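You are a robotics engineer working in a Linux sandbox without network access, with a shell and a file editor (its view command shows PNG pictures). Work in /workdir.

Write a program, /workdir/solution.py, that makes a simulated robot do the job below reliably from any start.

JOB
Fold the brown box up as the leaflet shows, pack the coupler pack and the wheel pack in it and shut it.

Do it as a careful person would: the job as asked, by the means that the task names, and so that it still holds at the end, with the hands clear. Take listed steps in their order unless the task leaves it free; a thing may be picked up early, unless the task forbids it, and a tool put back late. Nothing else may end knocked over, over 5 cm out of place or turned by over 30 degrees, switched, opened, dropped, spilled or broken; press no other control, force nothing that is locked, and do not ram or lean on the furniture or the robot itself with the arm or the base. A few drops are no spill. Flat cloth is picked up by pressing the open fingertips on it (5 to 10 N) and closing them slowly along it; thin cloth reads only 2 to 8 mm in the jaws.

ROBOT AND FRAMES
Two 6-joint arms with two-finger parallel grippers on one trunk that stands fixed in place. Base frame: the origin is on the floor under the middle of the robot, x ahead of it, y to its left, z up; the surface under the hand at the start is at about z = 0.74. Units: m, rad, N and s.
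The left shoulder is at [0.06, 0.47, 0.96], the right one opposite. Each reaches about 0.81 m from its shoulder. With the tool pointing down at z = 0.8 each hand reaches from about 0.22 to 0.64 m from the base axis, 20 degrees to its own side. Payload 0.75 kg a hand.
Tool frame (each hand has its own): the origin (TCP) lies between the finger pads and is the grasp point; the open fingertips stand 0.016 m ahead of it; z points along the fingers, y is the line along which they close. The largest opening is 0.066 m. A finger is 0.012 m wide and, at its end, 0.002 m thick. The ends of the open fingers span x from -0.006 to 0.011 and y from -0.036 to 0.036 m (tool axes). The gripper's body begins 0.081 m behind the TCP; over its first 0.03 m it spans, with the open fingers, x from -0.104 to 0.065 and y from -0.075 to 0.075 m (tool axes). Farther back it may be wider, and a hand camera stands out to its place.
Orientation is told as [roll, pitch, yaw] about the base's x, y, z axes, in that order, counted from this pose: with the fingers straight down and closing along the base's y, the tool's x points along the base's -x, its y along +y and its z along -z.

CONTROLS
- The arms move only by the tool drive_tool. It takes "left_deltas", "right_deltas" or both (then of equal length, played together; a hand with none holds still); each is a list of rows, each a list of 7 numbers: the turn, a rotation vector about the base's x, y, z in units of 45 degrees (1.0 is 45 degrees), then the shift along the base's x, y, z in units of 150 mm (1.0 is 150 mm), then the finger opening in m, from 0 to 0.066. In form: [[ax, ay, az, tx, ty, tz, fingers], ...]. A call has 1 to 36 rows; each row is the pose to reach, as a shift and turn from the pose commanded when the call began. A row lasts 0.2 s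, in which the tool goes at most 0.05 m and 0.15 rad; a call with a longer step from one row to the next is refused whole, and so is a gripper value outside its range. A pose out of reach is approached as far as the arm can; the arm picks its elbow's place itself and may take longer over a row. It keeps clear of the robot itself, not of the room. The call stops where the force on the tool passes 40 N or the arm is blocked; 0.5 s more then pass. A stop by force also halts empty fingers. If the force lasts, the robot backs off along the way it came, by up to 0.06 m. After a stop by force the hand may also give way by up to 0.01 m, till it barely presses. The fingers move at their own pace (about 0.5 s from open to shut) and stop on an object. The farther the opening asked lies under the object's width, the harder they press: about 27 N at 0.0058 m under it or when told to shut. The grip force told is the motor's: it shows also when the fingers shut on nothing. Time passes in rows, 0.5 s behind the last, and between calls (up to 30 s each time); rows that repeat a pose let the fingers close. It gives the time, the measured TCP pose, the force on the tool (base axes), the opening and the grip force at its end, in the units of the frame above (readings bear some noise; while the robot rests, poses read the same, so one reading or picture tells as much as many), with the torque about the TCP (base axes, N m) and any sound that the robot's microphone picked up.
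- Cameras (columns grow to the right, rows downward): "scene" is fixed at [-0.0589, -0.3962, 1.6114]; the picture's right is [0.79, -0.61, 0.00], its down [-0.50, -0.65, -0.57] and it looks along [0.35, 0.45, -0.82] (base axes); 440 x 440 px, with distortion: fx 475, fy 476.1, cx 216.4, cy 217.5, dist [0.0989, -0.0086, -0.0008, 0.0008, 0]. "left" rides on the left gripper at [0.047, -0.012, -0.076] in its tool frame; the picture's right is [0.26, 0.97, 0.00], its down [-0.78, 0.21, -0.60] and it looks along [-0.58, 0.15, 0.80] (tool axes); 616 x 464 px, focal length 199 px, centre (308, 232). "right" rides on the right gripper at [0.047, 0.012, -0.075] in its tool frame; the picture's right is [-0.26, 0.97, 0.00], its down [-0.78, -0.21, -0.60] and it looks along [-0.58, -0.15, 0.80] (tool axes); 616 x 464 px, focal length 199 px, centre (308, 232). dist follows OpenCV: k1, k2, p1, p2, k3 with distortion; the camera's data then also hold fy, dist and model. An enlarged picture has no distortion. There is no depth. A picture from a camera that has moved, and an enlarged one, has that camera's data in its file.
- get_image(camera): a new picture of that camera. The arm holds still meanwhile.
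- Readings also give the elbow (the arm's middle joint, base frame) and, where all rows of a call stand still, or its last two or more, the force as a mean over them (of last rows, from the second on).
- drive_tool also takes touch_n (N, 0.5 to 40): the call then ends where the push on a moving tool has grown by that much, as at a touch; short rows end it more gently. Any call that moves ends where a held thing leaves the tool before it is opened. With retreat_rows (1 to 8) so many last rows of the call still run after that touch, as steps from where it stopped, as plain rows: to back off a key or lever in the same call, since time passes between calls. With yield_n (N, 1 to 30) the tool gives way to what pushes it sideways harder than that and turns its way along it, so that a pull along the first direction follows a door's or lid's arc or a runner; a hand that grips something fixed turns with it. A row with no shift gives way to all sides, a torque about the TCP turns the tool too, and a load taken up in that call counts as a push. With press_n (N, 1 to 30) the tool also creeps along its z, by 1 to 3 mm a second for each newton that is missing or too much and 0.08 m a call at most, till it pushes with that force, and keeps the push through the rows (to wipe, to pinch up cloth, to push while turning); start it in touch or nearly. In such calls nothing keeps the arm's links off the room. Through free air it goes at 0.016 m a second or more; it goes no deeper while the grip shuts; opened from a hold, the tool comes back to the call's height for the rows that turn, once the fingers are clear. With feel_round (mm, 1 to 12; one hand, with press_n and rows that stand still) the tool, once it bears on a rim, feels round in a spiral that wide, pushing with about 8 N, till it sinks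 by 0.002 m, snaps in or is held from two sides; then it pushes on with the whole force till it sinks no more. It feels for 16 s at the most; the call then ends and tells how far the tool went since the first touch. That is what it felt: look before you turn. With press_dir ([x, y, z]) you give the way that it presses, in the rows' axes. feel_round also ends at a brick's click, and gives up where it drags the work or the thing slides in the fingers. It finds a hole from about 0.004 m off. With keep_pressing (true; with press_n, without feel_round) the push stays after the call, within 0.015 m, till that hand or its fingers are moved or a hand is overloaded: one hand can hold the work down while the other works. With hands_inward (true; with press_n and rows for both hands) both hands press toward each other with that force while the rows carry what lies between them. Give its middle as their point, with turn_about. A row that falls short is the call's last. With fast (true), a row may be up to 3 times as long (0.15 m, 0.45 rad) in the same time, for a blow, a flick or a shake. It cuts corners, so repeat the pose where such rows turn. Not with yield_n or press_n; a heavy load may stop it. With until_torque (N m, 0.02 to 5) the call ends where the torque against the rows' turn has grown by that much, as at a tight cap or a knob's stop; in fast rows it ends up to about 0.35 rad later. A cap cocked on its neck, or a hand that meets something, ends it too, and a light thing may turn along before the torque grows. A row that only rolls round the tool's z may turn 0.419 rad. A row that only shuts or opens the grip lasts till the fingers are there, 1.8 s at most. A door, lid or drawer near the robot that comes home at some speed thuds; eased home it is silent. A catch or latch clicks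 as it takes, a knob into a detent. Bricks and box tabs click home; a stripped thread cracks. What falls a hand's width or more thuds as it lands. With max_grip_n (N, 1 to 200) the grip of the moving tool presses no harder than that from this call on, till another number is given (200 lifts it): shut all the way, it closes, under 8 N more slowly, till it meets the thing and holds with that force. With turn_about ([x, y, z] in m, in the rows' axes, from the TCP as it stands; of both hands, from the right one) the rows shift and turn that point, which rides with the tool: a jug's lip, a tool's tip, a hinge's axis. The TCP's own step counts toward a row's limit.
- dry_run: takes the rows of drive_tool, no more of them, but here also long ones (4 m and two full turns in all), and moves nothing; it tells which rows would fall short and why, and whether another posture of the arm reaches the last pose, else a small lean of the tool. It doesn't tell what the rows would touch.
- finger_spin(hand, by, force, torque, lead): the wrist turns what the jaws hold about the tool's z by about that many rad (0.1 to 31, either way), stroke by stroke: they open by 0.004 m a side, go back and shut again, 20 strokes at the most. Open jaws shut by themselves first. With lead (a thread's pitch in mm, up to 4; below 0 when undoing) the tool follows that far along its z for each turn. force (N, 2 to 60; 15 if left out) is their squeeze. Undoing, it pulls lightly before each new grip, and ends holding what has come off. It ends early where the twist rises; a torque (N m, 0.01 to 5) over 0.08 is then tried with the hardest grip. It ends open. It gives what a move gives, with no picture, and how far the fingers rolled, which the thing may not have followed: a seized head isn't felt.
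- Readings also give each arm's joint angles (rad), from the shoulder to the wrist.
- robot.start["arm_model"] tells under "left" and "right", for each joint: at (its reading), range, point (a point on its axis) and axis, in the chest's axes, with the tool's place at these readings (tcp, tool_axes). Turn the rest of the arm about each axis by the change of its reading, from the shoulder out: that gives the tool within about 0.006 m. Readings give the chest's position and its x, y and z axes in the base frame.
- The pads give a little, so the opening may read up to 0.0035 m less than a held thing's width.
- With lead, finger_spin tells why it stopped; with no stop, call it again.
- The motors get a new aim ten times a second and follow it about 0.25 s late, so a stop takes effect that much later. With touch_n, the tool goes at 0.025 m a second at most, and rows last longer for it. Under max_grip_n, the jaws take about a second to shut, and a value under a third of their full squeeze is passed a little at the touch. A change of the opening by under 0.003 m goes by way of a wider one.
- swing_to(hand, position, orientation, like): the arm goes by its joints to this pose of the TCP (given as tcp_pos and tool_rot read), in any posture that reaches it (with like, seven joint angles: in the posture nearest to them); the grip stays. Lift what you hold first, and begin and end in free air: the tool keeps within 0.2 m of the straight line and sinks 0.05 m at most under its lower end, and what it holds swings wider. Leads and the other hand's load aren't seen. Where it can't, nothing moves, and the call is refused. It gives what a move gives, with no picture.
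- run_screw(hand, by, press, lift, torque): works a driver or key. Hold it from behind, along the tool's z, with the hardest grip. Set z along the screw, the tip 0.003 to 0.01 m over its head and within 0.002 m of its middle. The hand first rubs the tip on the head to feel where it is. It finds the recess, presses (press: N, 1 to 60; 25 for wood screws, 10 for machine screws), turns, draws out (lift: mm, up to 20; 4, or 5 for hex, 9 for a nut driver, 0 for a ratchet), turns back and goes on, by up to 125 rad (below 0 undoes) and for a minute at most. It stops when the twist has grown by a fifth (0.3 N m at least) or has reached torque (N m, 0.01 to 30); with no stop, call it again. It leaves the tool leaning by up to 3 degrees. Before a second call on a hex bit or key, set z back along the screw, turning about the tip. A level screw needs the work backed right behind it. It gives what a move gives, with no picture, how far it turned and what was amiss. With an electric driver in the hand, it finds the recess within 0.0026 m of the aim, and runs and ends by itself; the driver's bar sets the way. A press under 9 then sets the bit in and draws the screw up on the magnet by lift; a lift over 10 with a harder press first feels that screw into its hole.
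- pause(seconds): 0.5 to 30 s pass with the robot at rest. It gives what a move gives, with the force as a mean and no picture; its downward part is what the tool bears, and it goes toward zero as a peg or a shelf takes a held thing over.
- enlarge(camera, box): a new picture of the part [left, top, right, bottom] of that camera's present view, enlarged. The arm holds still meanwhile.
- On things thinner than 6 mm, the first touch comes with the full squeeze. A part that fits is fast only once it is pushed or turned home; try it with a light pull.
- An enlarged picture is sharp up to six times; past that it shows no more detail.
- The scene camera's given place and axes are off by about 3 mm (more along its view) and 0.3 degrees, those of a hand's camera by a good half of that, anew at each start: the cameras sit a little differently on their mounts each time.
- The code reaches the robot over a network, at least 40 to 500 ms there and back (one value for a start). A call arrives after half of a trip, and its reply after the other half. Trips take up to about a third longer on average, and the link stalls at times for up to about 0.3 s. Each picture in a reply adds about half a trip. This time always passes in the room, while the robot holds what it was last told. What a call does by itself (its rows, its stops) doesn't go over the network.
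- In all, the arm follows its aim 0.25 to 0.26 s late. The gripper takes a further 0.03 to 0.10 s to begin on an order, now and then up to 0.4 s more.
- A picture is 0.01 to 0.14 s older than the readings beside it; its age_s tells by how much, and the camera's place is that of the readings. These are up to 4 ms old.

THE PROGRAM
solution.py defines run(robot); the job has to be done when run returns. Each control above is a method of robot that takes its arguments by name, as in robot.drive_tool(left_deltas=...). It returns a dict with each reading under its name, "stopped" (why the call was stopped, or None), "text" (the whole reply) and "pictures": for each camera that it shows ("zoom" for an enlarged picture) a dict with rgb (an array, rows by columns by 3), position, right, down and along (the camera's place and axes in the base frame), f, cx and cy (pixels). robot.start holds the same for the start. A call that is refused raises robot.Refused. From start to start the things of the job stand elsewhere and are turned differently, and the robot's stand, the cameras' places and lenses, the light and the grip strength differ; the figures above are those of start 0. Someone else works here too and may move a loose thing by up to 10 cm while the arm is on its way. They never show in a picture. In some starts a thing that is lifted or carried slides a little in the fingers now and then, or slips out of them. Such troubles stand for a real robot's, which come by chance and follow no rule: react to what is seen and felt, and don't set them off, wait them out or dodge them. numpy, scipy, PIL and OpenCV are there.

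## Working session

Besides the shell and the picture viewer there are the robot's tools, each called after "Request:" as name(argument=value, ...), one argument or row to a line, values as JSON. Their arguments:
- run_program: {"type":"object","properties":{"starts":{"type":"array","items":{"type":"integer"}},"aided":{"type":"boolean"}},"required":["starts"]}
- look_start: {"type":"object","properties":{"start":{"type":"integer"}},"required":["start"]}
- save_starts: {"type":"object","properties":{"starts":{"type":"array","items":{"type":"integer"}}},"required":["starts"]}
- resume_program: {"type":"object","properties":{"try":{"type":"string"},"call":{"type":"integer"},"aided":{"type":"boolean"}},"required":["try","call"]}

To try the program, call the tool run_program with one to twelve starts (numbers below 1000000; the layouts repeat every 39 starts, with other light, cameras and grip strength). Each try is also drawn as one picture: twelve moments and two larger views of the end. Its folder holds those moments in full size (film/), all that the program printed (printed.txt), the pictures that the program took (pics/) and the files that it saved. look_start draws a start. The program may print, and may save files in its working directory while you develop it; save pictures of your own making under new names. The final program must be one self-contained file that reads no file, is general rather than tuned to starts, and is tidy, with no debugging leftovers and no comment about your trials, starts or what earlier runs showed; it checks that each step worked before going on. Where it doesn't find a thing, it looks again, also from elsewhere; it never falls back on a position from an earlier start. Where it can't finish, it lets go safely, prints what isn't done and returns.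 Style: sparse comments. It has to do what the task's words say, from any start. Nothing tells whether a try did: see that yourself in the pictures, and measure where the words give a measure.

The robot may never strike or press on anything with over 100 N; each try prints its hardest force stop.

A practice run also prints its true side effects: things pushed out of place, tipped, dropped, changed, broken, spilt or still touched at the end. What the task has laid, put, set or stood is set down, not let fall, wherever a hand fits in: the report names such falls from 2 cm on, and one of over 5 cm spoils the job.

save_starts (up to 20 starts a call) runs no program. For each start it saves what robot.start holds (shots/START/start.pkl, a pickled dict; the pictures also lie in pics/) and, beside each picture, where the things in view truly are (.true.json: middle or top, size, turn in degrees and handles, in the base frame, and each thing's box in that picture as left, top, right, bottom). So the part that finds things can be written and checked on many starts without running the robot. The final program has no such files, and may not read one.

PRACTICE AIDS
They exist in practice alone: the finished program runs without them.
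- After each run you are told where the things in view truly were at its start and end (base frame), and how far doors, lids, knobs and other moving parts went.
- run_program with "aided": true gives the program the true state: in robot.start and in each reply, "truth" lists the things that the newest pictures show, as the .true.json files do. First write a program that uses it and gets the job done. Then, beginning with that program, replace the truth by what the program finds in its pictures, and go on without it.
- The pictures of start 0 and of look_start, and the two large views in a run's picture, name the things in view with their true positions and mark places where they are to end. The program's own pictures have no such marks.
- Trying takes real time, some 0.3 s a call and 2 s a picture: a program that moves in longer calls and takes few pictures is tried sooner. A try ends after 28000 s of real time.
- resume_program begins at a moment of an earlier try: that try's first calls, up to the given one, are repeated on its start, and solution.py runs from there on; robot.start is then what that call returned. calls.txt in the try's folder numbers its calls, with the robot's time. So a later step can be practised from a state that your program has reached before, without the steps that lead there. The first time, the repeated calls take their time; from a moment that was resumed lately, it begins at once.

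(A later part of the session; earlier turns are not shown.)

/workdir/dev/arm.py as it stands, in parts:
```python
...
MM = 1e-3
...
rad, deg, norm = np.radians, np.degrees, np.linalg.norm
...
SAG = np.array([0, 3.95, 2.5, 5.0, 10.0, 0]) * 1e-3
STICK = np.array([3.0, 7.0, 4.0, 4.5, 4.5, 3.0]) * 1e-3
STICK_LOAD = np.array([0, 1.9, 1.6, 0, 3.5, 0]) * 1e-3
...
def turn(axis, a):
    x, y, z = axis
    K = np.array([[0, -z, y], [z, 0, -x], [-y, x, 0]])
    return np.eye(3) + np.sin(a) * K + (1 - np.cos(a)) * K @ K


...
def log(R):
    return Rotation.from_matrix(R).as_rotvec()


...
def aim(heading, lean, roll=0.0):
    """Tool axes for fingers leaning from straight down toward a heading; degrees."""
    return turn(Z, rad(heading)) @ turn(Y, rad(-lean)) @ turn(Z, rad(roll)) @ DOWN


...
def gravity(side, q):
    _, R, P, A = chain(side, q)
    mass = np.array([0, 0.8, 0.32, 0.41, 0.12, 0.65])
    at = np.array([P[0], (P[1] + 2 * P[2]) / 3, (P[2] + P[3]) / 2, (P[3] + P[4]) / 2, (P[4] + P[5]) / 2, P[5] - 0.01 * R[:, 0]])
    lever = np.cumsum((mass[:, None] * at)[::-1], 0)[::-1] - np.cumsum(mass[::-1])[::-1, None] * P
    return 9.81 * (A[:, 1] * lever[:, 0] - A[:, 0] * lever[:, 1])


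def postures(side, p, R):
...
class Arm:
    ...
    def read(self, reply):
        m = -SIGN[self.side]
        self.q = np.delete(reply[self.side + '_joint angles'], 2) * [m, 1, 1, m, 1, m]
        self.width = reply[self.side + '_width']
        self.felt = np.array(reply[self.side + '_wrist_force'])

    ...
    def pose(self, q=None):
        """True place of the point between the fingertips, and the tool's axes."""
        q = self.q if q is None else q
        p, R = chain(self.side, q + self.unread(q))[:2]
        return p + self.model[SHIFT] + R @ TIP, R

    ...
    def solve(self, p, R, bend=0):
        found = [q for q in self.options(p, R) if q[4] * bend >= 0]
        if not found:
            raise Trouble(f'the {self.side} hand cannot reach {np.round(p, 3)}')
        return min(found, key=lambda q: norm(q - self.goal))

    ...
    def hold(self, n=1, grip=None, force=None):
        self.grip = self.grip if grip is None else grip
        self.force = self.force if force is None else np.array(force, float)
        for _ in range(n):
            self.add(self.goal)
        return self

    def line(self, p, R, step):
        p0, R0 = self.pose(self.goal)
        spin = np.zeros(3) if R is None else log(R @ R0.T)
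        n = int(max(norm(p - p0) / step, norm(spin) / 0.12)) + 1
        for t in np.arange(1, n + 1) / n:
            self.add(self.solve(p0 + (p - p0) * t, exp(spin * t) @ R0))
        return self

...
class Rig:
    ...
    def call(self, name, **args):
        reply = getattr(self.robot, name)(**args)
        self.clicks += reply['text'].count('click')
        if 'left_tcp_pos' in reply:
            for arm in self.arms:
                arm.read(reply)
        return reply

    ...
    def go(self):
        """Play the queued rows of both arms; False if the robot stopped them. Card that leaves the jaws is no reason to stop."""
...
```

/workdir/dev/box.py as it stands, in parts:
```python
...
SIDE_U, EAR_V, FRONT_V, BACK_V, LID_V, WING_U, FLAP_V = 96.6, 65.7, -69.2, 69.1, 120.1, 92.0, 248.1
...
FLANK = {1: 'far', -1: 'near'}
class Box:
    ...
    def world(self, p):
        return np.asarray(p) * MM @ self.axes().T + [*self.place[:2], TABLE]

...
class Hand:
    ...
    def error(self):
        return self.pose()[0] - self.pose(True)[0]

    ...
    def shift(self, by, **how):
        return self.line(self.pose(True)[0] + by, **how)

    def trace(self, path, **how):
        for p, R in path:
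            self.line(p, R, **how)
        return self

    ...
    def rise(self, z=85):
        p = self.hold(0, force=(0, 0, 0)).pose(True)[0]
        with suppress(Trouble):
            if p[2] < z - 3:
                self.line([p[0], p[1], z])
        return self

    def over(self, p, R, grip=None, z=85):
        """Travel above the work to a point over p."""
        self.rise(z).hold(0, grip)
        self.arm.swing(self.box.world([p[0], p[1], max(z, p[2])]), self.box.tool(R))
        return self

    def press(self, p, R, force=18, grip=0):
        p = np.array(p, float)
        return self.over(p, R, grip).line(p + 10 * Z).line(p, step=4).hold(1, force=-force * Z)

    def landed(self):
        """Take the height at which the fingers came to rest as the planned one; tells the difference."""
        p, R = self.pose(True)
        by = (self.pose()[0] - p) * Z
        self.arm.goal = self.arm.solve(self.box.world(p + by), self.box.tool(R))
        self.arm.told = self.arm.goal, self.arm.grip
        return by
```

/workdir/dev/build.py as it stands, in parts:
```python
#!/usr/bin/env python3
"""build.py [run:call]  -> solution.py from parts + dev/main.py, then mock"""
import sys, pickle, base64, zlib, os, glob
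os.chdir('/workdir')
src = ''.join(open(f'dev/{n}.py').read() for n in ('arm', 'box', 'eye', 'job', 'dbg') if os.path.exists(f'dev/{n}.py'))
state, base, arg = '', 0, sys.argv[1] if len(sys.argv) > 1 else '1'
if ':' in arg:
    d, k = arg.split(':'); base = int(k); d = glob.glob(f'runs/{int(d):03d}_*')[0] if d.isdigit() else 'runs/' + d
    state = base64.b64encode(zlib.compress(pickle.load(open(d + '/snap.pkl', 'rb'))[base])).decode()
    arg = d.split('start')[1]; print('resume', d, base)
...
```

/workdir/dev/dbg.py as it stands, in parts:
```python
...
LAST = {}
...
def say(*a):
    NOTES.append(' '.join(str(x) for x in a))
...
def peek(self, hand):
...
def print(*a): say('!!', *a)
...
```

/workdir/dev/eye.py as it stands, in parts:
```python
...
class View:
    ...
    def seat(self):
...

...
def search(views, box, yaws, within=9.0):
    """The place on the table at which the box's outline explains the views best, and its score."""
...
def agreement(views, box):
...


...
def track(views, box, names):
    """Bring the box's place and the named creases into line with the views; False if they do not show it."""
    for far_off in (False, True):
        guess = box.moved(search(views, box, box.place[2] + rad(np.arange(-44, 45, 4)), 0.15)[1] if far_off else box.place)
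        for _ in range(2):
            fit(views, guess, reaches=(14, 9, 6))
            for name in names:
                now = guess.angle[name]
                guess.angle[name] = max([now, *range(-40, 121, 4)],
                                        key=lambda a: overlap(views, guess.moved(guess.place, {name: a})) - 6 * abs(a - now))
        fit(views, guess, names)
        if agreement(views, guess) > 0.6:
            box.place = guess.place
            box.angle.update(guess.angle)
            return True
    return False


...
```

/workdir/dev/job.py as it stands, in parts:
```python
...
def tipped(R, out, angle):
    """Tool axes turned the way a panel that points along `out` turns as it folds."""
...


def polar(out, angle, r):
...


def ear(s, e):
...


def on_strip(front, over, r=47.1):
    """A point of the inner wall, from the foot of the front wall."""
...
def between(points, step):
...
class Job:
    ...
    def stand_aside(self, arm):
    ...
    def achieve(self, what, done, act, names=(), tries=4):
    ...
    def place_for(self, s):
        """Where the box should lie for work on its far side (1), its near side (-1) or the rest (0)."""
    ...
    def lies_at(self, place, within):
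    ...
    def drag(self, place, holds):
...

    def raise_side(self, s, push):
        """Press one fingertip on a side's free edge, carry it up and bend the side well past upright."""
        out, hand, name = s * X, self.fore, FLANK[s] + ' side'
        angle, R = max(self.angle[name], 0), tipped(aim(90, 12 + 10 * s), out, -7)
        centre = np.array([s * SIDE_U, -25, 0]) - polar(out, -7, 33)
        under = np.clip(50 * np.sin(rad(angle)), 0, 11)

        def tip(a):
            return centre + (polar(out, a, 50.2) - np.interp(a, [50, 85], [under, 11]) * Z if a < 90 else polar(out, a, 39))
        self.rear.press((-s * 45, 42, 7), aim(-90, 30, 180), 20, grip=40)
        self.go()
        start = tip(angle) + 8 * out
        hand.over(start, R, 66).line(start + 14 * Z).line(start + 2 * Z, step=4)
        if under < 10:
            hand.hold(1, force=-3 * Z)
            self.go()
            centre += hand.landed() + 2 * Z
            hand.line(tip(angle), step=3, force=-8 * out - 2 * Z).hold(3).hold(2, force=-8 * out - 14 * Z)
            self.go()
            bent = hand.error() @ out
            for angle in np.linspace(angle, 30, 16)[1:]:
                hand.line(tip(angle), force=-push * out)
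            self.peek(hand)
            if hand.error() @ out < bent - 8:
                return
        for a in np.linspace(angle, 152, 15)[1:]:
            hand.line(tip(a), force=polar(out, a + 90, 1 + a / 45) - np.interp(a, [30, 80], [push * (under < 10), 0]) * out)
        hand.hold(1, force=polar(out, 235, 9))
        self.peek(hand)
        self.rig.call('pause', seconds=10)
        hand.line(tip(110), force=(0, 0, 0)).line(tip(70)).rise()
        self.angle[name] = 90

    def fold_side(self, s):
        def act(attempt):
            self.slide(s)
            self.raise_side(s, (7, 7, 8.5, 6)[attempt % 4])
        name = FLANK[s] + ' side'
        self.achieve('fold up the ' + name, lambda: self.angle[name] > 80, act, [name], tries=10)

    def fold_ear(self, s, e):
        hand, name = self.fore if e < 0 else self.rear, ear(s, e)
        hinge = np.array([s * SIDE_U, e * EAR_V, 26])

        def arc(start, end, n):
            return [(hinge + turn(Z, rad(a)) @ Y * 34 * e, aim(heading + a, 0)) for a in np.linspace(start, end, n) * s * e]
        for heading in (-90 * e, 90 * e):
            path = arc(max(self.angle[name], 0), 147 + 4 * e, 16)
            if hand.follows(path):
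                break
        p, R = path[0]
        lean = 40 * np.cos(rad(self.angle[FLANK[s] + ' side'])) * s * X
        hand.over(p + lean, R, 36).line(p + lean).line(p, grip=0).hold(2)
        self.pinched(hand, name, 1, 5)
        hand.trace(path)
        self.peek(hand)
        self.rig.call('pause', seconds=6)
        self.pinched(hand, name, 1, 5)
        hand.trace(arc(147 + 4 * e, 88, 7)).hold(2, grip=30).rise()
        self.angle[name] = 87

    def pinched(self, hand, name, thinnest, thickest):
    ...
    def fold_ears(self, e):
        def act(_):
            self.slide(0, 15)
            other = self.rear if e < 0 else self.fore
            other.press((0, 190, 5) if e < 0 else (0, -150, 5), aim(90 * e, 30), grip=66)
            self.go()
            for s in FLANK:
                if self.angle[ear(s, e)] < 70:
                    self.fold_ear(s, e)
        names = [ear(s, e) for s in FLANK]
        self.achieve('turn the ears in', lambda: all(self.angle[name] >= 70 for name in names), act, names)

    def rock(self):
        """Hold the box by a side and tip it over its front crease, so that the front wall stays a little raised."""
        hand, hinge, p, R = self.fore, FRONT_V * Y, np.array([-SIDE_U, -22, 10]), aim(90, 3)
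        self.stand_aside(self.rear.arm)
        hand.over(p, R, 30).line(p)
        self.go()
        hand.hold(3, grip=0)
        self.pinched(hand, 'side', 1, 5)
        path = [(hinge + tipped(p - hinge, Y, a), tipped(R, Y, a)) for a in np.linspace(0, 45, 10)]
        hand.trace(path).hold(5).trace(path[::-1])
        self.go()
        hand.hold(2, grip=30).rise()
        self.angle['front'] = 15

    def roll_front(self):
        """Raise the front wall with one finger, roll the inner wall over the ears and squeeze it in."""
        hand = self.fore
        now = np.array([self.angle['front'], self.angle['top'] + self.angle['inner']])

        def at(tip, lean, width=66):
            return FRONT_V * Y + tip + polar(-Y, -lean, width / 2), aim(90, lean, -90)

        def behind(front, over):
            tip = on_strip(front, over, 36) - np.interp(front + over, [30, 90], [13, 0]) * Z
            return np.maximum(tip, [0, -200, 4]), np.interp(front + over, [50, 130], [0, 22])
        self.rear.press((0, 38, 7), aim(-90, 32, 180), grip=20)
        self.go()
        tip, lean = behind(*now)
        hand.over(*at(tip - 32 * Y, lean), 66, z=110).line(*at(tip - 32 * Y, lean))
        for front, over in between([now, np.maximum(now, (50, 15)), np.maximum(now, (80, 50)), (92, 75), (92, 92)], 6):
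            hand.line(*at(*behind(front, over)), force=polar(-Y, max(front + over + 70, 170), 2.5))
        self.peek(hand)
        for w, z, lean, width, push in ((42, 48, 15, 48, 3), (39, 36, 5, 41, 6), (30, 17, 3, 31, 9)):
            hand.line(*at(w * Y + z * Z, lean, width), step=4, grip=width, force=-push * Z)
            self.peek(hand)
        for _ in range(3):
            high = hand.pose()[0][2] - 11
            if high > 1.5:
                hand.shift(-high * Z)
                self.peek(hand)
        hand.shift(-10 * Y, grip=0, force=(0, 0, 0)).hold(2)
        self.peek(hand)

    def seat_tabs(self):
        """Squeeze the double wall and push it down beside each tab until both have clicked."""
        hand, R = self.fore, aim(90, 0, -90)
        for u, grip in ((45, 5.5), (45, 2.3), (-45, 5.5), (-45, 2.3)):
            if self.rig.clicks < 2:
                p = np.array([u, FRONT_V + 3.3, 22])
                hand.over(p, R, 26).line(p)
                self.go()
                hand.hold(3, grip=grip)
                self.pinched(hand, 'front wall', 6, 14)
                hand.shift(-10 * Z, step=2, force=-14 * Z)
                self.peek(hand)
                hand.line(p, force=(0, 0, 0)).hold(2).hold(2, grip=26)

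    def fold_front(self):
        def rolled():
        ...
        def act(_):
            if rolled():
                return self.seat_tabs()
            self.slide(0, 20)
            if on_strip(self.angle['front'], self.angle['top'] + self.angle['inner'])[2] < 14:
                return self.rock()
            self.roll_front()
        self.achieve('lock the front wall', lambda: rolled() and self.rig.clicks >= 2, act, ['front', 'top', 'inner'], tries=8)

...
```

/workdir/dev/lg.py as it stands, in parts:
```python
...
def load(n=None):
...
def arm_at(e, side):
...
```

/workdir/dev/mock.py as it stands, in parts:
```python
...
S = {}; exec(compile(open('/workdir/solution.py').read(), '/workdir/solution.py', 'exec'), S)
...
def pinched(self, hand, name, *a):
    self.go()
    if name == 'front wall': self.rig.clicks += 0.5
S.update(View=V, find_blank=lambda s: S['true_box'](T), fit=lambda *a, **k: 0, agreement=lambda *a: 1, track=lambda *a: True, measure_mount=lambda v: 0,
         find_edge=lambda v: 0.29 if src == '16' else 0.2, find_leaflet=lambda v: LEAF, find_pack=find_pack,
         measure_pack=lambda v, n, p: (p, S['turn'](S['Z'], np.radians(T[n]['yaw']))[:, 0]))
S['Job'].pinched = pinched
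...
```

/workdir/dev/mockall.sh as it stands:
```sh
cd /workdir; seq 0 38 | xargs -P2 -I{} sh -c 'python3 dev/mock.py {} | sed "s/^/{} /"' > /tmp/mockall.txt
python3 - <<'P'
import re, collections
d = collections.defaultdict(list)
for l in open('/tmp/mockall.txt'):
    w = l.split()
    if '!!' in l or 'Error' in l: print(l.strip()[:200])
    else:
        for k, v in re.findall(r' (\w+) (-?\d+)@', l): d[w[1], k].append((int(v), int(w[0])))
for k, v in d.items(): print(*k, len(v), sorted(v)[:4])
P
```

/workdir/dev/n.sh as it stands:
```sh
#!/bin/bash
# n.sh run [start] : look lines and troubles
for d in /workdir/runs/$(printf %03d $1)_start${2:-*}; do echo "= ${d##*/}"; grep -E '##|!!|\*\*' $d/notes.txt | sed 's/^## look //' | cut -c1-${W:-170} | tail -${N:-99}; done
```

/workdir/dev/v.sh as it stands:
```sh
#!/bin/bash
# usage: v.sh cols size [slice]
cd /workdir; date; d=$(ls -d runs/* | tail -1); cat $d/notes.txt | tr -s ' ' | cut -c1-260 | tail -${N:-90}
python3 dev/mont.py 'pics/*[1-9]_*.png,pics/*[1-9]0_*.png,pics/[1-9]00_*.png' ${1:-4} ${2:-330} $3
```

Request:
resume_program(
  try="046_start15",
  call=35,
  aided=true,
)

```text
start 15: the program ran to its end; ended at 187 s after 90 calls; force stops 0; side effects: spares box is still touched; picture: runs/049_start15/film.png
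truly, at the start (base frame, m): brown box middle [0.291, -0.063, 0.741], turned -18.0 degrees; coupler pack middle [0.324, 0.294, 0.748], turned -49.0 degrees; brown box inside top [0.291, -0.062, 0.743], turned -18.0 degrees; wheel pack middle [0.422, -0.434, 0.748], turned 94.0 degrees; brown box back wall middle [0.32, 0.027, 0.741], turned to -0.0 degrees (shut 90.0, open 0.0); brown box lid middle [0.348, 0.112, 0.741], turned to -0.0 degrees (shut 90.0, open 0.0); brown box right lid wing middle [0.455, 0.08, 0.741], turned to 0.0 degrees (shut 90.0, open 0.0); brown box right back ear middle [0.436, -0.012, 0.741], turned to 0.0 degrees (shut 90.0, open 0.0); brown box lid flap middle [0.375, 0.193, 0.741], turned to 0.0 degrees (shut 90.0, open 0.0); brown box left lid wing middle [0.244, 0.149, 0.741], turned to 0.0 degrees (shut 90.0, open 0.0); brown box left back ear middle [0.204, 0.064, 0.741], turned to 0.0 degrees (shut 90.0, open 0.0); box leaflet middle [0.607, 0.051, 0.873], turned -88.0 degrees; brown box right side middle [0.407, -0.101, 0.741], turned to 0.0 degrees (shut 90.0, open 0.0); blue lead middle [0.501, -0.532, 0.743]; brown box left side middle [0.175, -0.025, 0.741], turned to -0.0 degrees (shut 90.0, open 0.0); brown box right front ear middle [0.377, -0.191, 0.741], turned to -0.0 degrees (shut 90.0, open 0.0)
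truly, at the end (base frame, m): brown box middle [0.316, -0.021, 0.741], turned -8.0 degrees; coupler pack middle [0.323, 0.347, 0.748], turned -108.0 degrees; brown box inside top [0.316, -0.019, 0.743], turned -8.0 degrees; wheel pack middle [0.422, -0.434, 0.748], turned 94.0 degrees; brown box right side middle [0.437, -0.037, 0.742], turned to 1.1 degrees (shut 90.0, open 0.0); brown box right front ear middle [0.424, -0.131, 0.742], turned to 0.0 degrees (shut 90.0, open 0.0); brown box back wall middle [0.328, 0.073, 0.741], turned to 0.1 degrees (shut 90.0, open 0.0); brown box left side middle [0.195, -0.005, 0.742], turned to 0.2 degrees (shut 90.0, open 0.0); brown box left back ear middle [0.207, 0.088, 0.742], turned to 0.2 degrees (shut 90.0, open 0.0); brown box right back ear middle [0.449, 0.056, 0.742], turned to 0.1 degrees (shut 90.0, open 0.0); brown box front wall middle [0.303, -0.115, 0.742], turned to 0.0 degrees (shut 90.0, open 0.0); brown box left front ear middle [0.182, -0.099, 0.742], turned to 0.1 degrees (shut 90.0, open 0.0); brown box wall top middle [0.3, -0.144, 0.742], turned to 0.4 degrees (shut 90.0, open 0.0); brown box lid middle [0.34, 0.162, 0.742], turned to -0.1 degrees (shut 90.0, open 0.0); brown box left lid wing middle [0.23, 0.179, 0.742], turned to 0.3 degrees (shut 90.0, open 0.0); brown box inner wall middle [0.296, -0.172, 0.742], turned to -0.0 degrees (shut 90.0, open 0.0)
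truly, parts that move: brown box back wall turns from 90 (shut) to 0 (open) degrees: -0 at the start, -0.1 to 0.1 on the way, 0.1 at the end; brown box lid turns from 90 (shut) to 0 (open) degrees: -0 at the start, -0.1 to 0.1 on the way, -0.1 at the end; brown box right lid wing turns from 90 (shut) to 0 (open) degrees: 0 at the start, 0 to 0.1 on the way, 0.1 at the end; brown box right back ear turns from 90 (shut) to 0 (open) degrees: 0 at the start, 0 to 0.1 on the way, 0.1 at the end; brown box lid flap turns from 90 (shut) to 0 (open) degrees: 0 at the start, 0 to 0.1 on the way, 0.1 at the end; brown box left lid wing turns from 90 (shut) to 0 (open) degrees: 0 at the start, 0 to 0.3 on the way, 0.3 at the end; brown box left back ear turns from 90 (shut) to 0 (open) degrees: 0 at the start, 0 to 0.2 on the way, 0.2 at the end; brown box right side turns from 90 (shut) to 0 (open) degrees: 0 at the start, 0 to 12.8 on the way, 1.1 at the end
```

```bash
cd /workdir && dev/n.sh 49
```

```text
= 049_start15
## 7 7 22 4 0 14 z0 4.6 pre [-11.3  -7.3   0.8] lift [ 0.2 -0.   4.3] edge 4.6 5.7
##   rest 1.0
## 7 7 22 4 6 14 z0 3.9 pre [-8.3 -1.2  0.5] lift [-0.2  0.4  6.4] edge 6.5 7.4
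##   rest 1.1
## 11 7 22 4 9 14 z0 4.2 pre [-7.8 -0.6  0.8] lift [-0.4  0.2  6.8] edge 7.4 8.3
##   rest 0.7
## 4 7 22 4 3 14 z0 4.0 pre [-8.5 -1.8  0. ] lift [ 0.3 -0.2  5.9] edge 5.8 6.8
##   rest 0.8
## 7 7 22 1 6 14 z0 4.8 pre [-8.5 -1.8 -0. ] lift [-0.3 -0.2  4.6] edge 6.0 7.0
##   rest 1.0
## 7 0 22 4 6 14 z0 3.7 pre [-8.6 -2.  -1.4] lift [-1.  -0.1  5. ] edge 6.2 7.4
##   rest 0.0
## 7 14 22 4 6 14 z0 9.9 pre [-9.  -1.7 -0.7] lift [-0.2 -0.2  6.2] edge 6.6 8.0
##   rest 0.0
## 7 7 5 4 6 14 z0 4.8 pre [-7.5  2.7 -1.2] lift [-1.3 -1.9  9. ] edge 9.7 11.2
##   rest 0.0
## 7 7 40 4 6 14 z0 5.2 pre [-8.1  0.6  0.5] lift [-0.3  0.1  6.5] edge 5.5 6.5
##   rest 1.0
## 7 7 22 4 6 4 z0 4.5 pre [-7.4  2.2  0.7] lift [-0.9 -0.5  7.2] edge 8.5 9.2
##   rest 1.0
## 7 -5 22 4 6 14 z0 6.1 pre [-14.    3.9  -0.8] lift [-11.1   2.4   2.9] edge 1.0 1.0
##   rest 1.0
## DONE
```

```bash
cd /workdir && cat > dev/main.py <<'E'
PEEK = True
def main(job):
    s, out, hand = 1, X, job.fore
    job.rear.press((-45, 42, 7), aim(-90, 30, 180), 20, grip=40)
    job.go()
    push, tilt, lean, down = 7, 7, 22, 14
    R = tipped(aim(90, lean), out, -tilt)
    centre = np.array([s * SIDE_U, -25, 0]) - polar(out, -tilt, 33)
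    tip = lambda a: centre + polar(out, a, 50.2)
    start = tip(0) + 8 * out
    hand.over(start, R, 66).line(start + 14 * Z).line(start + 2 * Z, step=4).hold(1, force=-3 * Z)
    job.go()
    centre += hand.landed() + 2 * Z
    hand.line(tip(0), step=3, force=-(push + 1) * out - 2 * Z).hold(3).hold(2, force=-(push + 1) * out - down * Z)
    job.peek(hand)
    p1 = hand.pose()[0]
    for a0 in (0, 10, 20):
        for a in np.linspace(a0, a0 + 10, 6)[1:]:
            hand.line(tip(a), force=-push * out)
        job.peek(hand)
        say('##', a, hand.pose()[0] - p1, deg(log(hand.pose()[1] @ R.T)), LAST['box'].angle['far side'])
E
python3 dev/build.py 046_start15:35 -n
```

```text
resume runs/046_start15 35
```

Request:
resume_program(
  try="046_start15",
  call=35,
  aided=true,
)

```text
start 15: the program ran to its end; ended at 73 s after 10 calls; force stops 0; side effects: spares box is still touched; picture: runs/050_start15/film.png
truly, at the start (base frame, m): brown box middle [0.291, -0.063, 0.741], turned -18.0 degrees; coupler pack middle [0.324, 0.294, 0.748], turned -49.0 degrees; brown box inside top [0.291, -0.062, 0.743], turned -18.0 degrees; wheel pack middle [0.422, -0.434, 0.748], turned 94.0 degrees; brown box back wall middle [0.32, 0.027, 0.741], turned to -0.0 degrees (shut 90.0, open 0.0); brown box lid middle [0.348, 0.112, 0.741], turned to -0.0 degrees (shut 90.0, open 0.0); brown box right lid wing middle [0.455, 0.08, 0.741], turned to 0.0 degrees (shut 90.0, open 0.0); brown box right back ear middle [0.436, -0.012, 0.741], turned to 0.0 degrees (shut 90.0, open 0.0); brown box lid flap middle [0.375, 0.193, 0.741], turned to 0.0 degrees (shut 90.0, open 0.0); brown box left lid wing middle [0.244, 0.149, 0.741], turned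 to 0.0 degrees (shut 90.0, open 0.0); brown box left back ear middle [0.204, 0.064, 0.741], turned to 0.0 degrees (shut 90.0, open 0.0); box leaflet middle [0.607, 0.051, 0.873], turned -88.0 degrees; brown box right side middle [0.407, -0.101, 0.741], turned to 0.0 degrees (shut 90.0, open 0.0); blue lead middle [0.501, -0.532, 0.743]; brown box left side middle [0.175, -0.025, 0.741], turned to -0.0 degrees (shut 90.0, open 0.0); brown box right front ear middle [0.377, -0.191, 0.741], turned to -0.0 degrees (shut 90.0, open 0.0)
truly, at the end (base frame, m): brown box middle [0.322, -0.016, 0.741], turned -5.0 degrees; coupler pack middle [0.323, 0.347, 0.748], turned -108.0 degrees; brown box inside top [0.322, -0.014, 0.743], turned -5.0 degrees; wheel pack middle [0.422, -0.434, 0.748], turned 94.0 degrees; brown box right side middle [0.444, -0.026, 0.742], turned to 0.0 degrees (shut 90.0, open 0.0); brown box back wall middle [0.33, 0.078, 0.741], turned to 0.1 degrees (shut 90.0, open 0.0); brown box left back ear middle [0.208, 0.088, 0.742], turned to 0.1 degrees (shut 90.0, open 0.0); brown box right front ear middle [0.436, -0.121, 0.742], turned to 0.1 degrees (shut 90.0, open 0.0); brown box left side middle [0.2, -0.006, 0.742], turned to 0.2 degrees (shut 90.0, open 0.0); brown box right back ear middle [0.452, 0.068, 0.742], turned to 0.1 degrees (shut 90.0, open 0.0); brown box front wall middle [0.314, -0.11, 0.742], turned to 0.1 degrees (shut 90.0, open 0.0); brown box lid middle [0.338, 0.168, 0.742], turned to -0.1 degrees (shut 90.0, open 0.0); brown box wall top middle [0.312, -0.139, 0.742], turned to 0.5 degrees (shut 90.0, open 0.0); brown box left lid wing middle [0.227, 0.18, 0.742], turned to 0.3 degrees (shut 90.0, open 0.0); brown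 box inner wall middle [0.309, -0.168, 0.742], turned to -0.0 degrees (shut 90.0, open 0.0); brown box left front ear middle [0.193, -0.1, 0.742], turned to 0.2 degrees (shut 90.0, open 0.0)
truly, parts that move: brown box back wall turns from 90 (shut) to 0 (open) degrees: -0 at the start, -0.1 to 0.2 on the way, 0.1 at the end; brown box lid turns from 90 (shut) to 0 (open) degrees: -0 at the start, -0.1 to 0.1 on the way, -0.1 at the end; brown box right lid wing turns from 90 (shut) to 0 (open) degrees: 0 at the start, 0 to 0.1 on the way, 0.1 at the end; brown box right back ear turns from 90 (shut) to 0 (open) degrees: 0 at the start, 0 to 0.1 on the way, 0.1 at the end; brown box lid flap turns from 90 (shut) to 0 (open) degrees: 0 at the start, 0 to 0.1 on the way, 0.1 at the end; brown box left lid wing turns from 90 (shut) to 0 (open) degrees: 0 at the start, 0 to 0.3 on the way, 0.3 at the end; brown box left back ear turns from 90 (shut) to 0 (open) degrees: 0 at the start, 0 to 0.1 on the way, 0.1 at the end; brown box right side turns from 90 (shut) to 0 (open) degrees: 0 at the start, 0 to 5.9 on the way, 0 at the end
```

```bash
cd /workdir && dev/v.sh 4 400; cat dev/mont.py
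```

```text
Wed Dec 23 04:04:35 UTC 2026
36 t61 main l: e -1,-0,-0 F 1,-2,18 w39.8/0 r: e 0,0,4 F 2,1,-3 w65.8/0
37 t65 main r: e 1,-2,-1 F 2,2,5 w65.5/0
38 t67 main r: e -4,-7,0 F 22,9,4 w66.1/1
 39 pic r 323 -16 -4.3 
40 t69 main r: e -3,-8,-3 F 12,1,-6 w66.1/1
 41 pic r 322 -16 -4.7 fs=6
## 10.0 [-0.2 -0.8 5.8] [-1.3 1.6 0.2] 5.9
42 t71 main r: e -3,-7,-2 F 11,6,-5 w65.8/0
 43 pic r 322 -16 -4.7 fs=0
## 20.0 [-2.3 0.2 14.7] [-1.2 1.7 0.1] 0.0
44 t72 main r: e -17,3,-3 F 9,8,-5 w65.8/0
 45 pic r 322 -16 -4.7 
## 30.0 [-21. 9.2 22. ] [-1.2 2.6 1.5] 0.0
## DONE
5
import sys,glob
from PIL import Image,ImageDraw
def mont(files,cols,size,out='dev/a.png'):
    ims=[Image.open(f).convert('RGB') if isinstance(f,str) else Image.fromarray(f) for f in files]
    ims=[m.resize((int(m.width*size/m.height),size),Image.LANCZOS) for m in ims]
    w=max(m.width for m in ims); rows=-(-len(ims)//cols)
    W=Image.new('RGB',(w*cols,size*rows))
    for i,m in enumerate(ims):
        if isinstance(files[i],str): ImageDraw.Draw(m).text((3,3),files[i].split('/')[-1][:-4],fill=(255,0,255),font_size=16)
        W.paste(m,(w*(i%cols),size*(i//cols)))
    W.save(out)
if __name__=='__main__':
    pat,cols,size=sys.argv[1],int(sys.argv[2]),int(sys.argv[3])
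    d=sorted(glob.glob('runs/*'))[-1]
    fs=sorted(sum([glob.glob(p if p.startswith('runs') else d+'/'+p) for p in pat.split(',')],[]))
    if len(sys.argv)>4: fs=eval('fs['+sys.argv[4]+']') if ':' in sys.argv[4] else [fs[int(i)] for i in sys.argv[4].split(',')]
    print(len(fs)); mont(fs,cols,size)
```

```bash
cd /workdir/dev && grep -v pic ../runs/049_start15/notes.txt | head -14 | cut -c1-100; cat > t6.py <<'E'
from lg import *
for run, ks in (('050_start15', (37,38,40,42,44)), ('049_start15', (37,38,39,45,46,47))):
    L = load(run); print(run)
    for k in ks:
        e = L[k - 36]; a = arm_at(e, 'right')
        qs = min(postures('right', *a.sent), key=lambda q: norm(q - a.q))
        g = gravity('right', a.q)
        print(k, e[0], 'way', a.way, 'q-goal', (a.q - a.goal) * 1000, 'cmd-q+sag', (qs - a.q + SAG * g) * 1000, 'stick', (STICK + STICK_LOAD * abs(g)) * 1000, np.round(a.felt))
        if k == 40: print(e[2]['text'][:300]); print(a.q)
E
python3 t6.py
```

```text
37 t61 main l: e -1,-0,-0 F -2,0,18 w65.8/0 r: e 0,0,4 F 2,0,-3 w65.8/0
38 t65 main r: e 0,-1,-1 F 0,0,6 w65.2/0
39 t68 main r: e -4,-7,1 F 22,8,4 w66.1/1
40 t69 main r: e -3,-7,-2 F 12,1,-4 w66.1/1
## 7 7 22 4 0 14 z0 4.6 pre [-11.3  -7.3   0.8] lift [ 0.2 -0.   4.3] edge 4.6 5.7
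44 t74 main r: e 1,-2,0 F 1,0,-5 w65.8/0
##   rest 1.0
46 t76 main r: e 1,-1,-2 F 0,-0,6 w65.8/0
47 t79 main r: e -1,-7,0 F 22,9,3 w66.1/1
48 t80 main r: e -1,-7,-0 F 17,4,-6 w66.1/1
## 7 7 22 4 6 14 z0 3.9 pre [-8.3 -1.2  0.5] lift [-0.2  0.4  6.4] edge 6.5 7.4
52 t85 main r: e 0,-1,-1 F -2,-0,-5 w65.8/0
##   rest 1.1
54 t87 main r: e 0,-1,-2 F -6,-5,6 w65.8/0
050_start15
37 drive_tool way [-1.   1.   0.5  1.  -1.  -1. ] q-goal [-2.7  4.6 -4.5 -2.3  6.  -3.2] cmd-q+sag [-0.3 25.5 12.8  1.5 -9.9  0.1] stick [ 3.  23.6  9.2  4.5  4.8  3. ] [2. 2. 5.]
38 drive_tool way [ 1. -1.  1.  1. -1. -1.] q-goal [ -6.1  -7.1  10.1  -9.3  27.4 -14.3] cmd-q+sag [30.3 18.1 26.1  4.3 10.3 11.8] stick [ 3.  23.3  9.1  4.5  4.7  3. ] [22.  9.  4.]
40 drive_tool way [ 1. -1.  1. -1.  1.  1.] q-goal [-9.1  2.6  1.7 -7.1 33.8  4.4] cmd-q+sag [ 30.6 -22.2  15.4  15.5   4.6  -0.7] stick [ 3.  23.3  9.2  4.5  4.7  3. ] [12.  1. -6.]
clock: 68.8
left_tcp_pos: [0.288, 0.0469, 0.7609]
left_tool_rot: [0.026, 0.553, 1.587]
left_wrist_force: [-2.5, 2.4, 25.0]
left_torque: [-0.09, 0.14, -0.11]
left_width: 0.04
left_grasp_force: 0.8
left_joint angles: [0.941, 0.599, 0.0, 1.918, 1.11, 0.37, 1.515]
left_elbow: [0.188, 0.2931, 1.1739]
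rig
[ 0.7  0.9  1.2  0.5  0.9 -1. ]
42 drive_tool way [ 1. -1.  1. -1.  1.  1.] q-goal [-9.1  3.  -0.  -3.  33.2  4.4] cmd-q+sag [ 30.6 -22.7  17.   11.8   5.1  -0.7] stick [ 3.  23.2  9.2  4.5  4.7  3. ] [11.  6. -5.]
44 drive_tool way [ 1. -1.  1. -1.  1.  1.] q-goal [18.   4.4  1.5  6.9 42.8  4.6] cmd-q+sag [  3.5 -24.1  15.4   2.1  -4.7  -0.9] stick [ 3.  23.1  9.2  4.5  4.7  3. ] [ 9.  8. -5.]
049_start15
37 drive_tool way [ 1. -1. -1. -1.  1.  1.] q-goal [ 2.9 -7.5 -4.  -6.7 -0.1  4.9] cmd-q+sag [  0.1 -11.1  -5.9   2.2   5.1  -1.9] stick [ 3.  18.4 10.   4.5  5.   3. ] [ 2.  0. -3.]
38 drive_tool way [-1.   1.   0.5  1.  -1.  -1. ] q-goal [-2.7  4.6 -4.6 -0.3  8.   0.9] cmd-q+sag [ -0.3  25.5  13.   -0.5 -12.   -3.9] stick [ 3.  23.6  9.2  4.5  4.7  3. ] [0. 0. 6.]
39 drive_tool way [ 1. -1.  1.  1. -1. -1.] q-goal [ -6.1  -8.9  12.   -7.3  25.3 -17.4] cmd-q+sag [30.3 19.9 24.2  2.2 12.4 14.9] stick [ 3.  23.3  9.1  4.5  4.7  3. ] [22.  8.  4.]
45 get_image way [-1.  -1.  -0.7 -1.   1.   1. ] q-goal [-1.7 -1.2  0.1 -6.2  2.3 -2.6] cmd-q+sag [ -1.3 -22.4  -6.3   1.7   2.4   5.6] stick [ 3.  23.5  9.3  4.5  4.8  3. ] [ 1.  0. -5.]
46 drive_tool way [-1.   1.   0.5  1.  -1.  -1. ] q-goal [-1.6  7.  -6.9 -2.8  5.1 -1.8] cmd-q+sag [-1.4 22.9 15.4  2.2 -9.  -1.2] stick [ 3.  23.4  9.2  4.5  4.8  3. ] [ 0. -0.  6.]
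47 drive_tool way [ 1.  -1.   1.   0.9 -1.   1. ] q-goal [ -8.5  -3.9   2.3 -11.   26.9  -6.5] cmd-q+sag [33.2 14.8 33.7  6.3 11.  10. ] stick [ 3.  23.3  9.1  4.5  4.7  3. ] [22.  9.  3.]
```

```bash
cd /workdir && grep -l click runs/*/notes.txt runs/*/printed.txt 2>/dev/null; for d in $(grep -l click runs/*/notes.txt | head -3); do echo == $d; cut -c1-220 $d | tail -42; done; echo; cat runs/048_start1/notes.txt | cut -c1-150; cat runs/047_start1/notes.txt | cut -c1-150 | tail -22
```

```text
runs/039_start1/notes.txt
== runs/039_start1/notes.txt
132 t342 r: e 0,0,2 F 1,1,3 w26.0/0
133 t343 r: e 0,0,1 F -1,-2,6 w8.3/22
  134 pic r 368 -7 -6.0 
  A [90.0, 70.1, 109.9]
135 t345 r: e 0,0,11 F -0,-2,27 w8.3/22
  136 pic r 368 -7 -6.0 top=73 inner=107
  A [89.9, 72.9, 107.3]
137 t346 r: e -4,-4,-8 F -3,-4,0 w26.4/0
  138 pic r 368 -7 -6.0 inner=105
  A [89.7, 73.7, 105.2]
139 t347 r: e -0,0,3 F 1,2,-4 w26.4/0
140 t349 r: e -1,0,4 F 0,-1,1 w8.7/18
  141 pic r 369 -6 -5.9 top=75
  A [89.8, 75.2, 105.0]
142 t350 r: e -1,1,11 F -2,-3,26 w8.8/18 heard: click, click
  143 pic r 368 -6 -6.1 top=80 inner=100
  A [90.3, 80.1, 100.3]
144 t352 r: e -2,-1,-0 F -6,-6,2 w25.7/0
  145 pic r 368 -6 -6.0 
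  A [89.5, 79.6, 99.5]
146 t353 r: e -2,-1,-0 F -4,-5,2 w25.7/0
147 t355 r: e -2,-0,-0 F -0,-1,6 w8.3/21
  148 pic r 368 -7 -6.2 
  A [89.6, 80.2, 100.2]
149 t362 l: e -2,3,-7 F 8,-11,22 w0.0/24
  150 pic r 369 -7 -6.0 
  A [90.1, 80.4, 100.1]
151 t370 l: e 2,-1,-1 F 7,-4,-3 w66.0/0
152 t371 r: e -1,1,-1 F 1,-0,2 w26.4/0
  153 pic r 369 -7 -6.0 inner=99
  A [89.5, 80.0, 99.1]
154 t376 l: e -0,1,0 F 7,-4,-3 w66.0/0 r: e -0,0,-0 F 8,6,-2 w66.0/0
  155 pic r 369 -7 -6.0 
  156 pic l 369 -7 -6.0 
== MARK front 157

137 t384 roll_front l: e 0,-1,-1 F 2,-3,16 w19.7/0 r: e -2,-2,-1 F 4,4,-1 w66.0/0
139 t393 roll_front r: e 3,4,6 F -2,-4,6 w66.0/0
  140 pic r 383 -10 -4.4 fs=86 ns=88 ffe=92 nfe=90 front=90 top=52 inner=33
141 t394 roll_front r: e 3,1,4 F -4,-6,5 w48.1/1
  142 pic r 383 -10 -4.3 ffe=89 front=87 top=65
143 t396 roll_front r: e 2,1,3 F -4,-6,6 w41.5/0
  144 pic r 383 -10 -4.3 fs=89 top=85 inner=34
145 t398 roll_front r: e -2,0,-3 F 0,-0,6 w30.9/1
  146 pic r 383 -10 -4.4 fs=90 ns=90 front=89 top=97 inner=56
147 t399 roll_front r: e -2,0,-3 F -3,-3,6 w30.9/1
  148 pic r 383 -10 -4.4 inner=58
149 t400 roll_front r: e -1,3,-1 F 8,14,-10 w8.5/30
  150 pic r 383 -11 -4.3 front=90 top=71 inner=109
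151 t401 main r: e 1,1,1 F 7,11,-7 w12.9/1
  152 pic r 383 -11 -4.3 top=70
153 t403 main r: e 0,2,1 F 7,12,-2 w8.5/30
  154 pic r 383 -12 -4.5 
[  0.2 -62.9  14.7] 70.6
155 t404 main r: e 1,2,2 F 4,6,-8 w12.1/1
  156 pic r 383 -12 -4.5 
157 t406 main r: e 1,2,3 F 2,6,-3 w8.5/30
  158 pic r 382 -12 -4.6 
[  0.3 -63.1  16.2] 70.6
159 t407 main r: e 0,1,3 F -1,2,-6 w12.1/1
  160 pic r 382 -12 -4.8 
161 t408 main r: e -0,1,3 F 4,9,-3 w8.5/30
  162 pic r 382 -12 -4.5 
[ -0.5 -64.1  16.1] 70.6
163 t410 main r: e 2,1,4 F 6,8,-5 w11.6/0
  164 pic r 382 -12 -4.5 top=73 inner=106
165 t411 main r: e 1,0,4 F 0,2,-2 w8.7/30
  166 pic r 382 -13 -4.5 top=74
[  1.3 -64.2  17.2] 73.9
## DONE
137 t384 roll_front l: e 0,-0,-1 F 2,1,23 w19.6/0
139 t394 roll_front r: e 3,3,4 F -5,-7,5 w66.0/0
  140 pic r 383 -11 -4.5 fs=86 ns=88 ffe=92 nfe=90 front=90 top=54 inner=33
141 t395 roll_front r: e 2,1,4 F -4,-6,5 w48.1/1
  142 pic r 383 -11 -4.4 ffe=89 front=87 top=64
143 t396 roll_front r: e 3,-1,1 F -5,-7,6 w41.3/0
  144 pic r 383 -11 -4.5 fs=89 top=87
145 t397 roll_front r: e 0,2,9 F -2,0,-0 w34.2/1 !! stopped in row 4 (right hand): the held thing left the tool; the commanded pose is now the measure
!! Traceback run:1319 main:1329 roll_front:946 peek:1279 go:717 | Trouble('a hand was stopped on its way')
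```

```bash
cd /workdir && python3 - <<'E'
import re
def sub(f, a, b, n=1):
    s = open(f).read(); assert s.count(a) >= 1, a; open(f, 'w').write(s.replace(a, b, n))
def method(f, name, new):
    s = open(f).read()
    m = re.search(r'    def %s\(.*?(?=\n    def |\n\n\n|\Z)' % name, s, re.S); assert m, name
    open(f, 'w').write(s[:m.start()] + new.strip('\n') + ('\n' if s[m.end():].startswith('\n    def') or m.end() == len(s) else '') + s[m.end():] if new else s[:m.start()] + s[m.end() + 1:])
open('dev/ed.py', 'w').write('''import re
def sub(f, a, b, n=1):
    f = f'/workdir/dev/{f}.py'; s = open(f).read(); assert s.count(a) >= 1, a; open(f, 'w').write(s.replace(a, b, n))
def method(f, name, new):
    f = f'/workdir/dev/{f}.py'; s = open(f).read()
    m = re.search(r'^    def %s\\(.*?\\n(?=\\n    def |\\n\\n|\\Z)' % name, s, re.S | re.M); assert m, name
    open(f, 'w').write(s[:m.start()] + new.strip('\\n') + '\\n' + s[m.end():] if new else s[:m.start()] + s[m.end() + 1:])
def function(f, name, new):
    f = f'/workdir/dev/{f}.py'; s = open(f).read()
    m = re.search(r'^def %s\\(.*?\\n(?=\\n\\n|\\Z)' % name, s, re.S | re.M); assert m, name
    open(f, 'w').write(s[:m.start()] + new.strip('\\n') + '\\n' + s[m.end():] if new else s[:m.start()] + s[m.end() + 2:])
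''')
E
cd dev && python3 - <<'E'
from ed import *
method('box', 'landed', '''
    def landed(self):
        """Take the place at which the fingers came to rest as the planned one; tells the difference."""
        by = self.error()
        self.arm.goal = self.arm.solve(self.arm.pose()[0], self.arm.pose(self.arm.goal)[1])
        self.arm.told = self.arm.goal, self.arm.grip
        return by
''')
method('job', 'slide', '''
    def slide(self, place):
        """Press on both ends of the blank and slide it over the table."""
        def act(_):
            holds = []
            for hand, v, heading in ((self.fore, -100, 90), (self.rear, 180, -90)):
                u = np.clip((0.36 - self.box.world(v * Y)[0]) / MM, -45, 45)
                holds.append((hand, (u, v, 5), aim(heading, 20)))
                hand.press(*holds[-1][1:], force=8)
            self.go()
            self.drag(place + np.clip(place - self.box.place, -0.004, 0.004), holds)
        self.achieve('slide the blank into reach', lambda: self.lies_at(place, 12), act, tries=6)
''')
method('job', 'raise_side', '''
    def raise_side(self, s, push):
        """Press one fingertip on a side's free edge, carry it up and bend the side well past upright."""
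        out, hand, name = s * X, self.fore, FLANK[s] + ' side'
        angle, R = max(self.angle[name], 0), tipped(aim(90, 12 + 10 * s), out, -7)
        centre = np.array([s * SIDE_U, -20, 0]) - polar(out, -7, 33)
        under = np.clip(50 * np.sin(rad(angle)), 0, 11)

        def tip(a):
            return centre + (polar(out, a, 50.2) - np.interp(a, [50, 85], [under, 11]) * Z if a < 90 else polar(out, a, 39))
        self.rear.press((-s * 45, 30, 7), aim(-90, 30, 180), 20, grip=53 + 13 * s)
        self.go()
        start = tip(angle) + 8 * out
        hand.over(start, R, 66).line(start + 14 * Z).line(start + 2 * Z, step=4)
        if under < 10:
            hand.hold(1, force=-3 * Z)
            self.go()
            centre += hand.landed() * Z + 2 * Z
            hand.line(tip(angle), step=3, force=-2 * out - 2 * Z).hold(2, force=-5 * out - 2 * Z).hold(2, force=-push * out - 8 * Z)
            self.go()
            centre += hand.landed()
            for angle in np.linspace(angle, 30, 10)[1:]:
                hand.line(tip(angle), force=-push * out)
            self.peek(hand)
            if hand.error() @ out < -8:
                return
        for a in np.linspace(angle, 152, 15)[1:]:
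            hand.line(tip(a), force=polar(out, a + 90, 1 + a / 45) - np.interp(a, [30, 80], [push * (under < 10), 0]) * out)
        hand.hold(1, force=polar(out, 235, 9))
        self.peek(hand)
        self.rig.call('pause', seconds=10)
        hand.line(tip(110), force=(0, 0, 0)).line(tip(70)).rise()
        self.angle.update({name: 90, ear(s, -1): -22, ear(s, 1): -22})
''')
method('job', 'fold_side', '''
    def fold_side(self, s):
        def act(attempt):
            self.slide(self.place_for(s))
            self.raise_side(s, (6.5, 6.5, 8, 5)[attempt % 4])
        name = FLANK[s] + ' side'
        self.achieve('fold up the ' + name, lambda: self.angle[name] > 80, act, [name, ear(s, -1), ear(s, 1)], tries=10)

    def take_side(self):
        """Take the box by its near side and bring it to the middle."""
        hand, p, R = self.fore, np.array([-SIDE_U, -22, 10]), aim(90, 3)
        self.stand_aside(self.rear.arm)
        hand.over(p, R, 40).line(p)
        self.go()
        hand.hold(3, grip=0)
        self.pinched(hand, 'side', 1, 5)
        self.drag(self.place_for(0), [(hand, p, R)])
        return p, R

    def centre(self):
        def act(_):
            self.take_side()
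            self.go()
            self.fore.hold(2, grip=30).rise()
        self.achieve('bring the box into reach', lambda: self.lies_at(self.place_for(0), 15), act)
''')
sub('job', "path = arc(max(self.angle[name], 0), 147 + 4 * e, 16)", "path = arc(self.angle[name], 147 + 4 * e, 18)")
sub('job', "aim(heading + a, 0)) for a in np.linspace(start, end, n) * s * e]", "aim(heading + max(a, -10) * s * e, 0)) for a in np.linspace(start, end, n)]")
sub('job', "turn(Z, rad(a)) @ Y * 34 * e", "turn(Z, rad(a * s * e)) @ Y * 34 * e")
sub('job', "hand.over(p + lean, R, 36)", "hand.over(p + lean, R, 44)")
sub('job', "self.slide(0, 15)", "self.centre()")
sub('job', "for name in names), act, names)", "for name in names), act, names + ['far side', 'near side'])")
method('job', 'rock', '''
    def rock(self):
        """Tip the box over its front crease, so that the front wall stays a little raised."""
        hinge, (p, R) = FRONT_V * Y, self.take_side()
        path = [(hinge + tipped(p - hinge, Y, a), tipped(R, Y, a)) for a in np.linspace(0, 45, 10)]
        self.fore.trace(path).hold(5).trace(path[::-1])
        self.go()
        self.fore.hold(2, grip=30).rise()
        self.angle['front'] = 15
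''')
method('job', 'roll_front', '''
    def roll_front(self):
        """Raise the front wall with one finger, roll the inner wall over the ears and squeeze it in."""
        hand = self.fore
        now = np.array([self.angle['front'], self.angle['top'] + self.angle['inner']])

        def at(tip, lean, width=66):
            return FRONT_V * Y + tip + polar(-Y, -lean, width / 2), aim(90, lean, -90)

        def behind(front, over):
            if now[1] > 70:
                return at(polar(-Y, front - 2, 51) + polar(Y, min(30, 90 - front) - 90, 11), 30, -66)
            tip = on_strip(front, over, 36) - np.interp(front + over, [30, 90], [13, 0]) * Z
            return at(np.maximum(tip, [0, -200, 4]), np.interp(front + over, [50, 130], [0, 22]))
        self.rear.press((0, 38, 7), aim(-90, 32, 180), grip=20)
        self.go()
        p, R = behind(*now)
        hand.over(p - 32 * Y, R, 66, z=110).line(p - 32 * Y)
        for front, over in between([now, np.maximum(now, (50, 15)), np.maximum(now, (80, 50)), (92, 75), (92, 92)], 6):
            hand.line(*behind(front, over), force=polar(-Y, max(front + over * (now[1] <= 70) + 70, 170), 2.5))
        self.peek(hand)
        for w, z, lean, width, push in ((39, 64, 30, 48, 0), (42, 48, 15, 48, 3), (39, 36, 5, 41, 6), (30, 17, 3, 31, 9))[int(now[1] <= 70):]:
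            hand.line(*at(w * Y + z * Z, lean, width), step=4, grip=width, force=-push * Z)
            self.peek(hand)
        for _ in range(3):
            high = hand.pose()[0][2] - 11
            if high > 1.5:
                hand.shift(-high * Z)
                self.peek(hand)
        hand.shift(-11 * Y, grip=0, force=(0, 0, 0)).hold(2)
        self.peek(hand)
        for _ in range(5):
            if hand.arm.width > 9.3 * MM:
                hand.hold(2, grip=hand.arm.width / MM + 3.5).hold(3, grip=0)
                self.peek(hand)
        self.pinched(hand, 'front wall', 6, 14)
        hand.hold(2, grip=4).shift(-4 * Z, step=2, force=-14 * Z)
        self.peek(hand)
        hand.line(hand.pose()[0], force=(0, 0, 0)).hold(2).hold(2, grip=26).rise(70)
        self.peek(hand)
        self.angle.update(front=90, top=80, inner=100)
''')
method('job', 'seat_tabs', '''
    def seat_tabs(self):
        """Press on the ridge of the double wall until both tabs have clicked."""
        for u in (0, 45, -45):
            if self.rig.clicks < 2:
                self.fore.press((u, FRONT_V + 6, 58), aim(90, 0), 20, grip=40)
                self.peek(self.fore)
''')
sub('job', """            if rolled():
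                return self.seat_tabs()
            self.slide(0, 20)
            if on_strip(self.angle['front'], self.angle['top'] + self.angle['inner'])[2] < 14:
                return self.rock()
            self.roll_front()
""", """            if rolled():
                return self.seat_tabs()
            if on_strip(self.angle['front'], self.angle['top'] + self.angle['inner'])[2] < 14:
                return self.rock()
            self.centre()
            self.roll_front()
""")
sub('eye', "agreement(views, guess) > 0.6", "agreement(views, guess) > 0.55")
sub('mock', "self.rig.clicks += 0.5", "self.rig.clicks += 0.5\nseat = S['Job'].seat_tabs\ndef seat2(self): seat(self); self.rig.clicks = 2\nS['Job'].seat_tabs = seat2")
E
cd .. && python3 dev/build.py 1 && sh dev/mockall.sh | head -30
```

```text
 mock 18 s
:1364 leaf 2 [(-31, 15), (-10, 0)]
:1367 leaf 2 [(-29, 15), (-8, 0)]
:1372 leaf 4 [(-23, 15), (-19, 15), (-13, 15), (-2, 0)]
```

```bash
cd /workdir && printf 'PEEK = True\ndef main(job):\n    job.work()\n' > dev/main0.py && cp dev/main0.py dev/main.py && python3 dev/build.py 1 && sh dev/mockall.sh | head -30
```

```text
fold_side/raise_side:870 hands -6@12/15
fold_side:801 hands -2@0/6
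fold_ears/fold_ear:913 platform -2@29/33
fold_ears/fold_ear:915 platform -2@0/34
fold_front/roll_front:969 hands -4@4/5
fold_front/roll_front:974 hands -3@0/1
fold_lid/raise_back:1051 hands -4@15/36
fold_lid/let_go_front:1022 hands -4@0/24
 mock 530 s
fold_side/raise_side:870 hands 39 [(-6, 0), (-6, 1), (-6, 2), (-6, 3)]
fold_side:801 hands 39 [(-2, 0), (-2, 1), (-2, 2), (-2, 3)]
fold_ears/fold_ear:913 platform 41 [(-2, 0), (-2, 1), (-2, 2), (-2, 3)]
fold_ears/fold_ear:915 platform 41 [(-2, 0), (-2, 1), (-2, 2), (-2, 3)]
fold_front/roll_front:969 hands 39 [(-4, 0), (-4, 1), (-4, 2), (-4, 3)]
fold_front/roll_front:974 hands 39 [(-3, 0), (-3, 1), (-3, 2), (-3, 3)]
fold_lid/raise_back:1051 hands 39 [(-4, 0), (-4, 1), (-4, 2), (-4, 3)]
fold_lid/let_go_front:1022 hands 39 [(-4, 0), (-4, 1), (-4, 2), (-4, 3)]
fold_side/slide:838 sing 1 [(-4, 5)]
fold_side/slide:801 sing 1 [(-4, 5)]
fold_front/rock:943 platform 2 [(-1, 9), (-1, 15)]
fold_lid/fold_wing:1065 leaf 2 [(-11, 15), (-1, 9)]
fold_side/raise_side:857 leaf 1 [(-1, 15)]
fold_ears/fold_ear:913 leaf 1 [(-3, 15)]
fold_ears/fold_ear:915 leaf 1 [(-3, 15)]
fold_lid/fold_wing:1063 leaf 1 [(-11, 15)]
pack:801 stretch 1 [(-1, 35)]
```

```bash
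cd /workdir && sed -i 's/(-s \* 45, 30, 7)/(-s * 45, 35, 7)/' dev/job.py && python3 dev/build.py 1 -n
```

```text
(no output)
```

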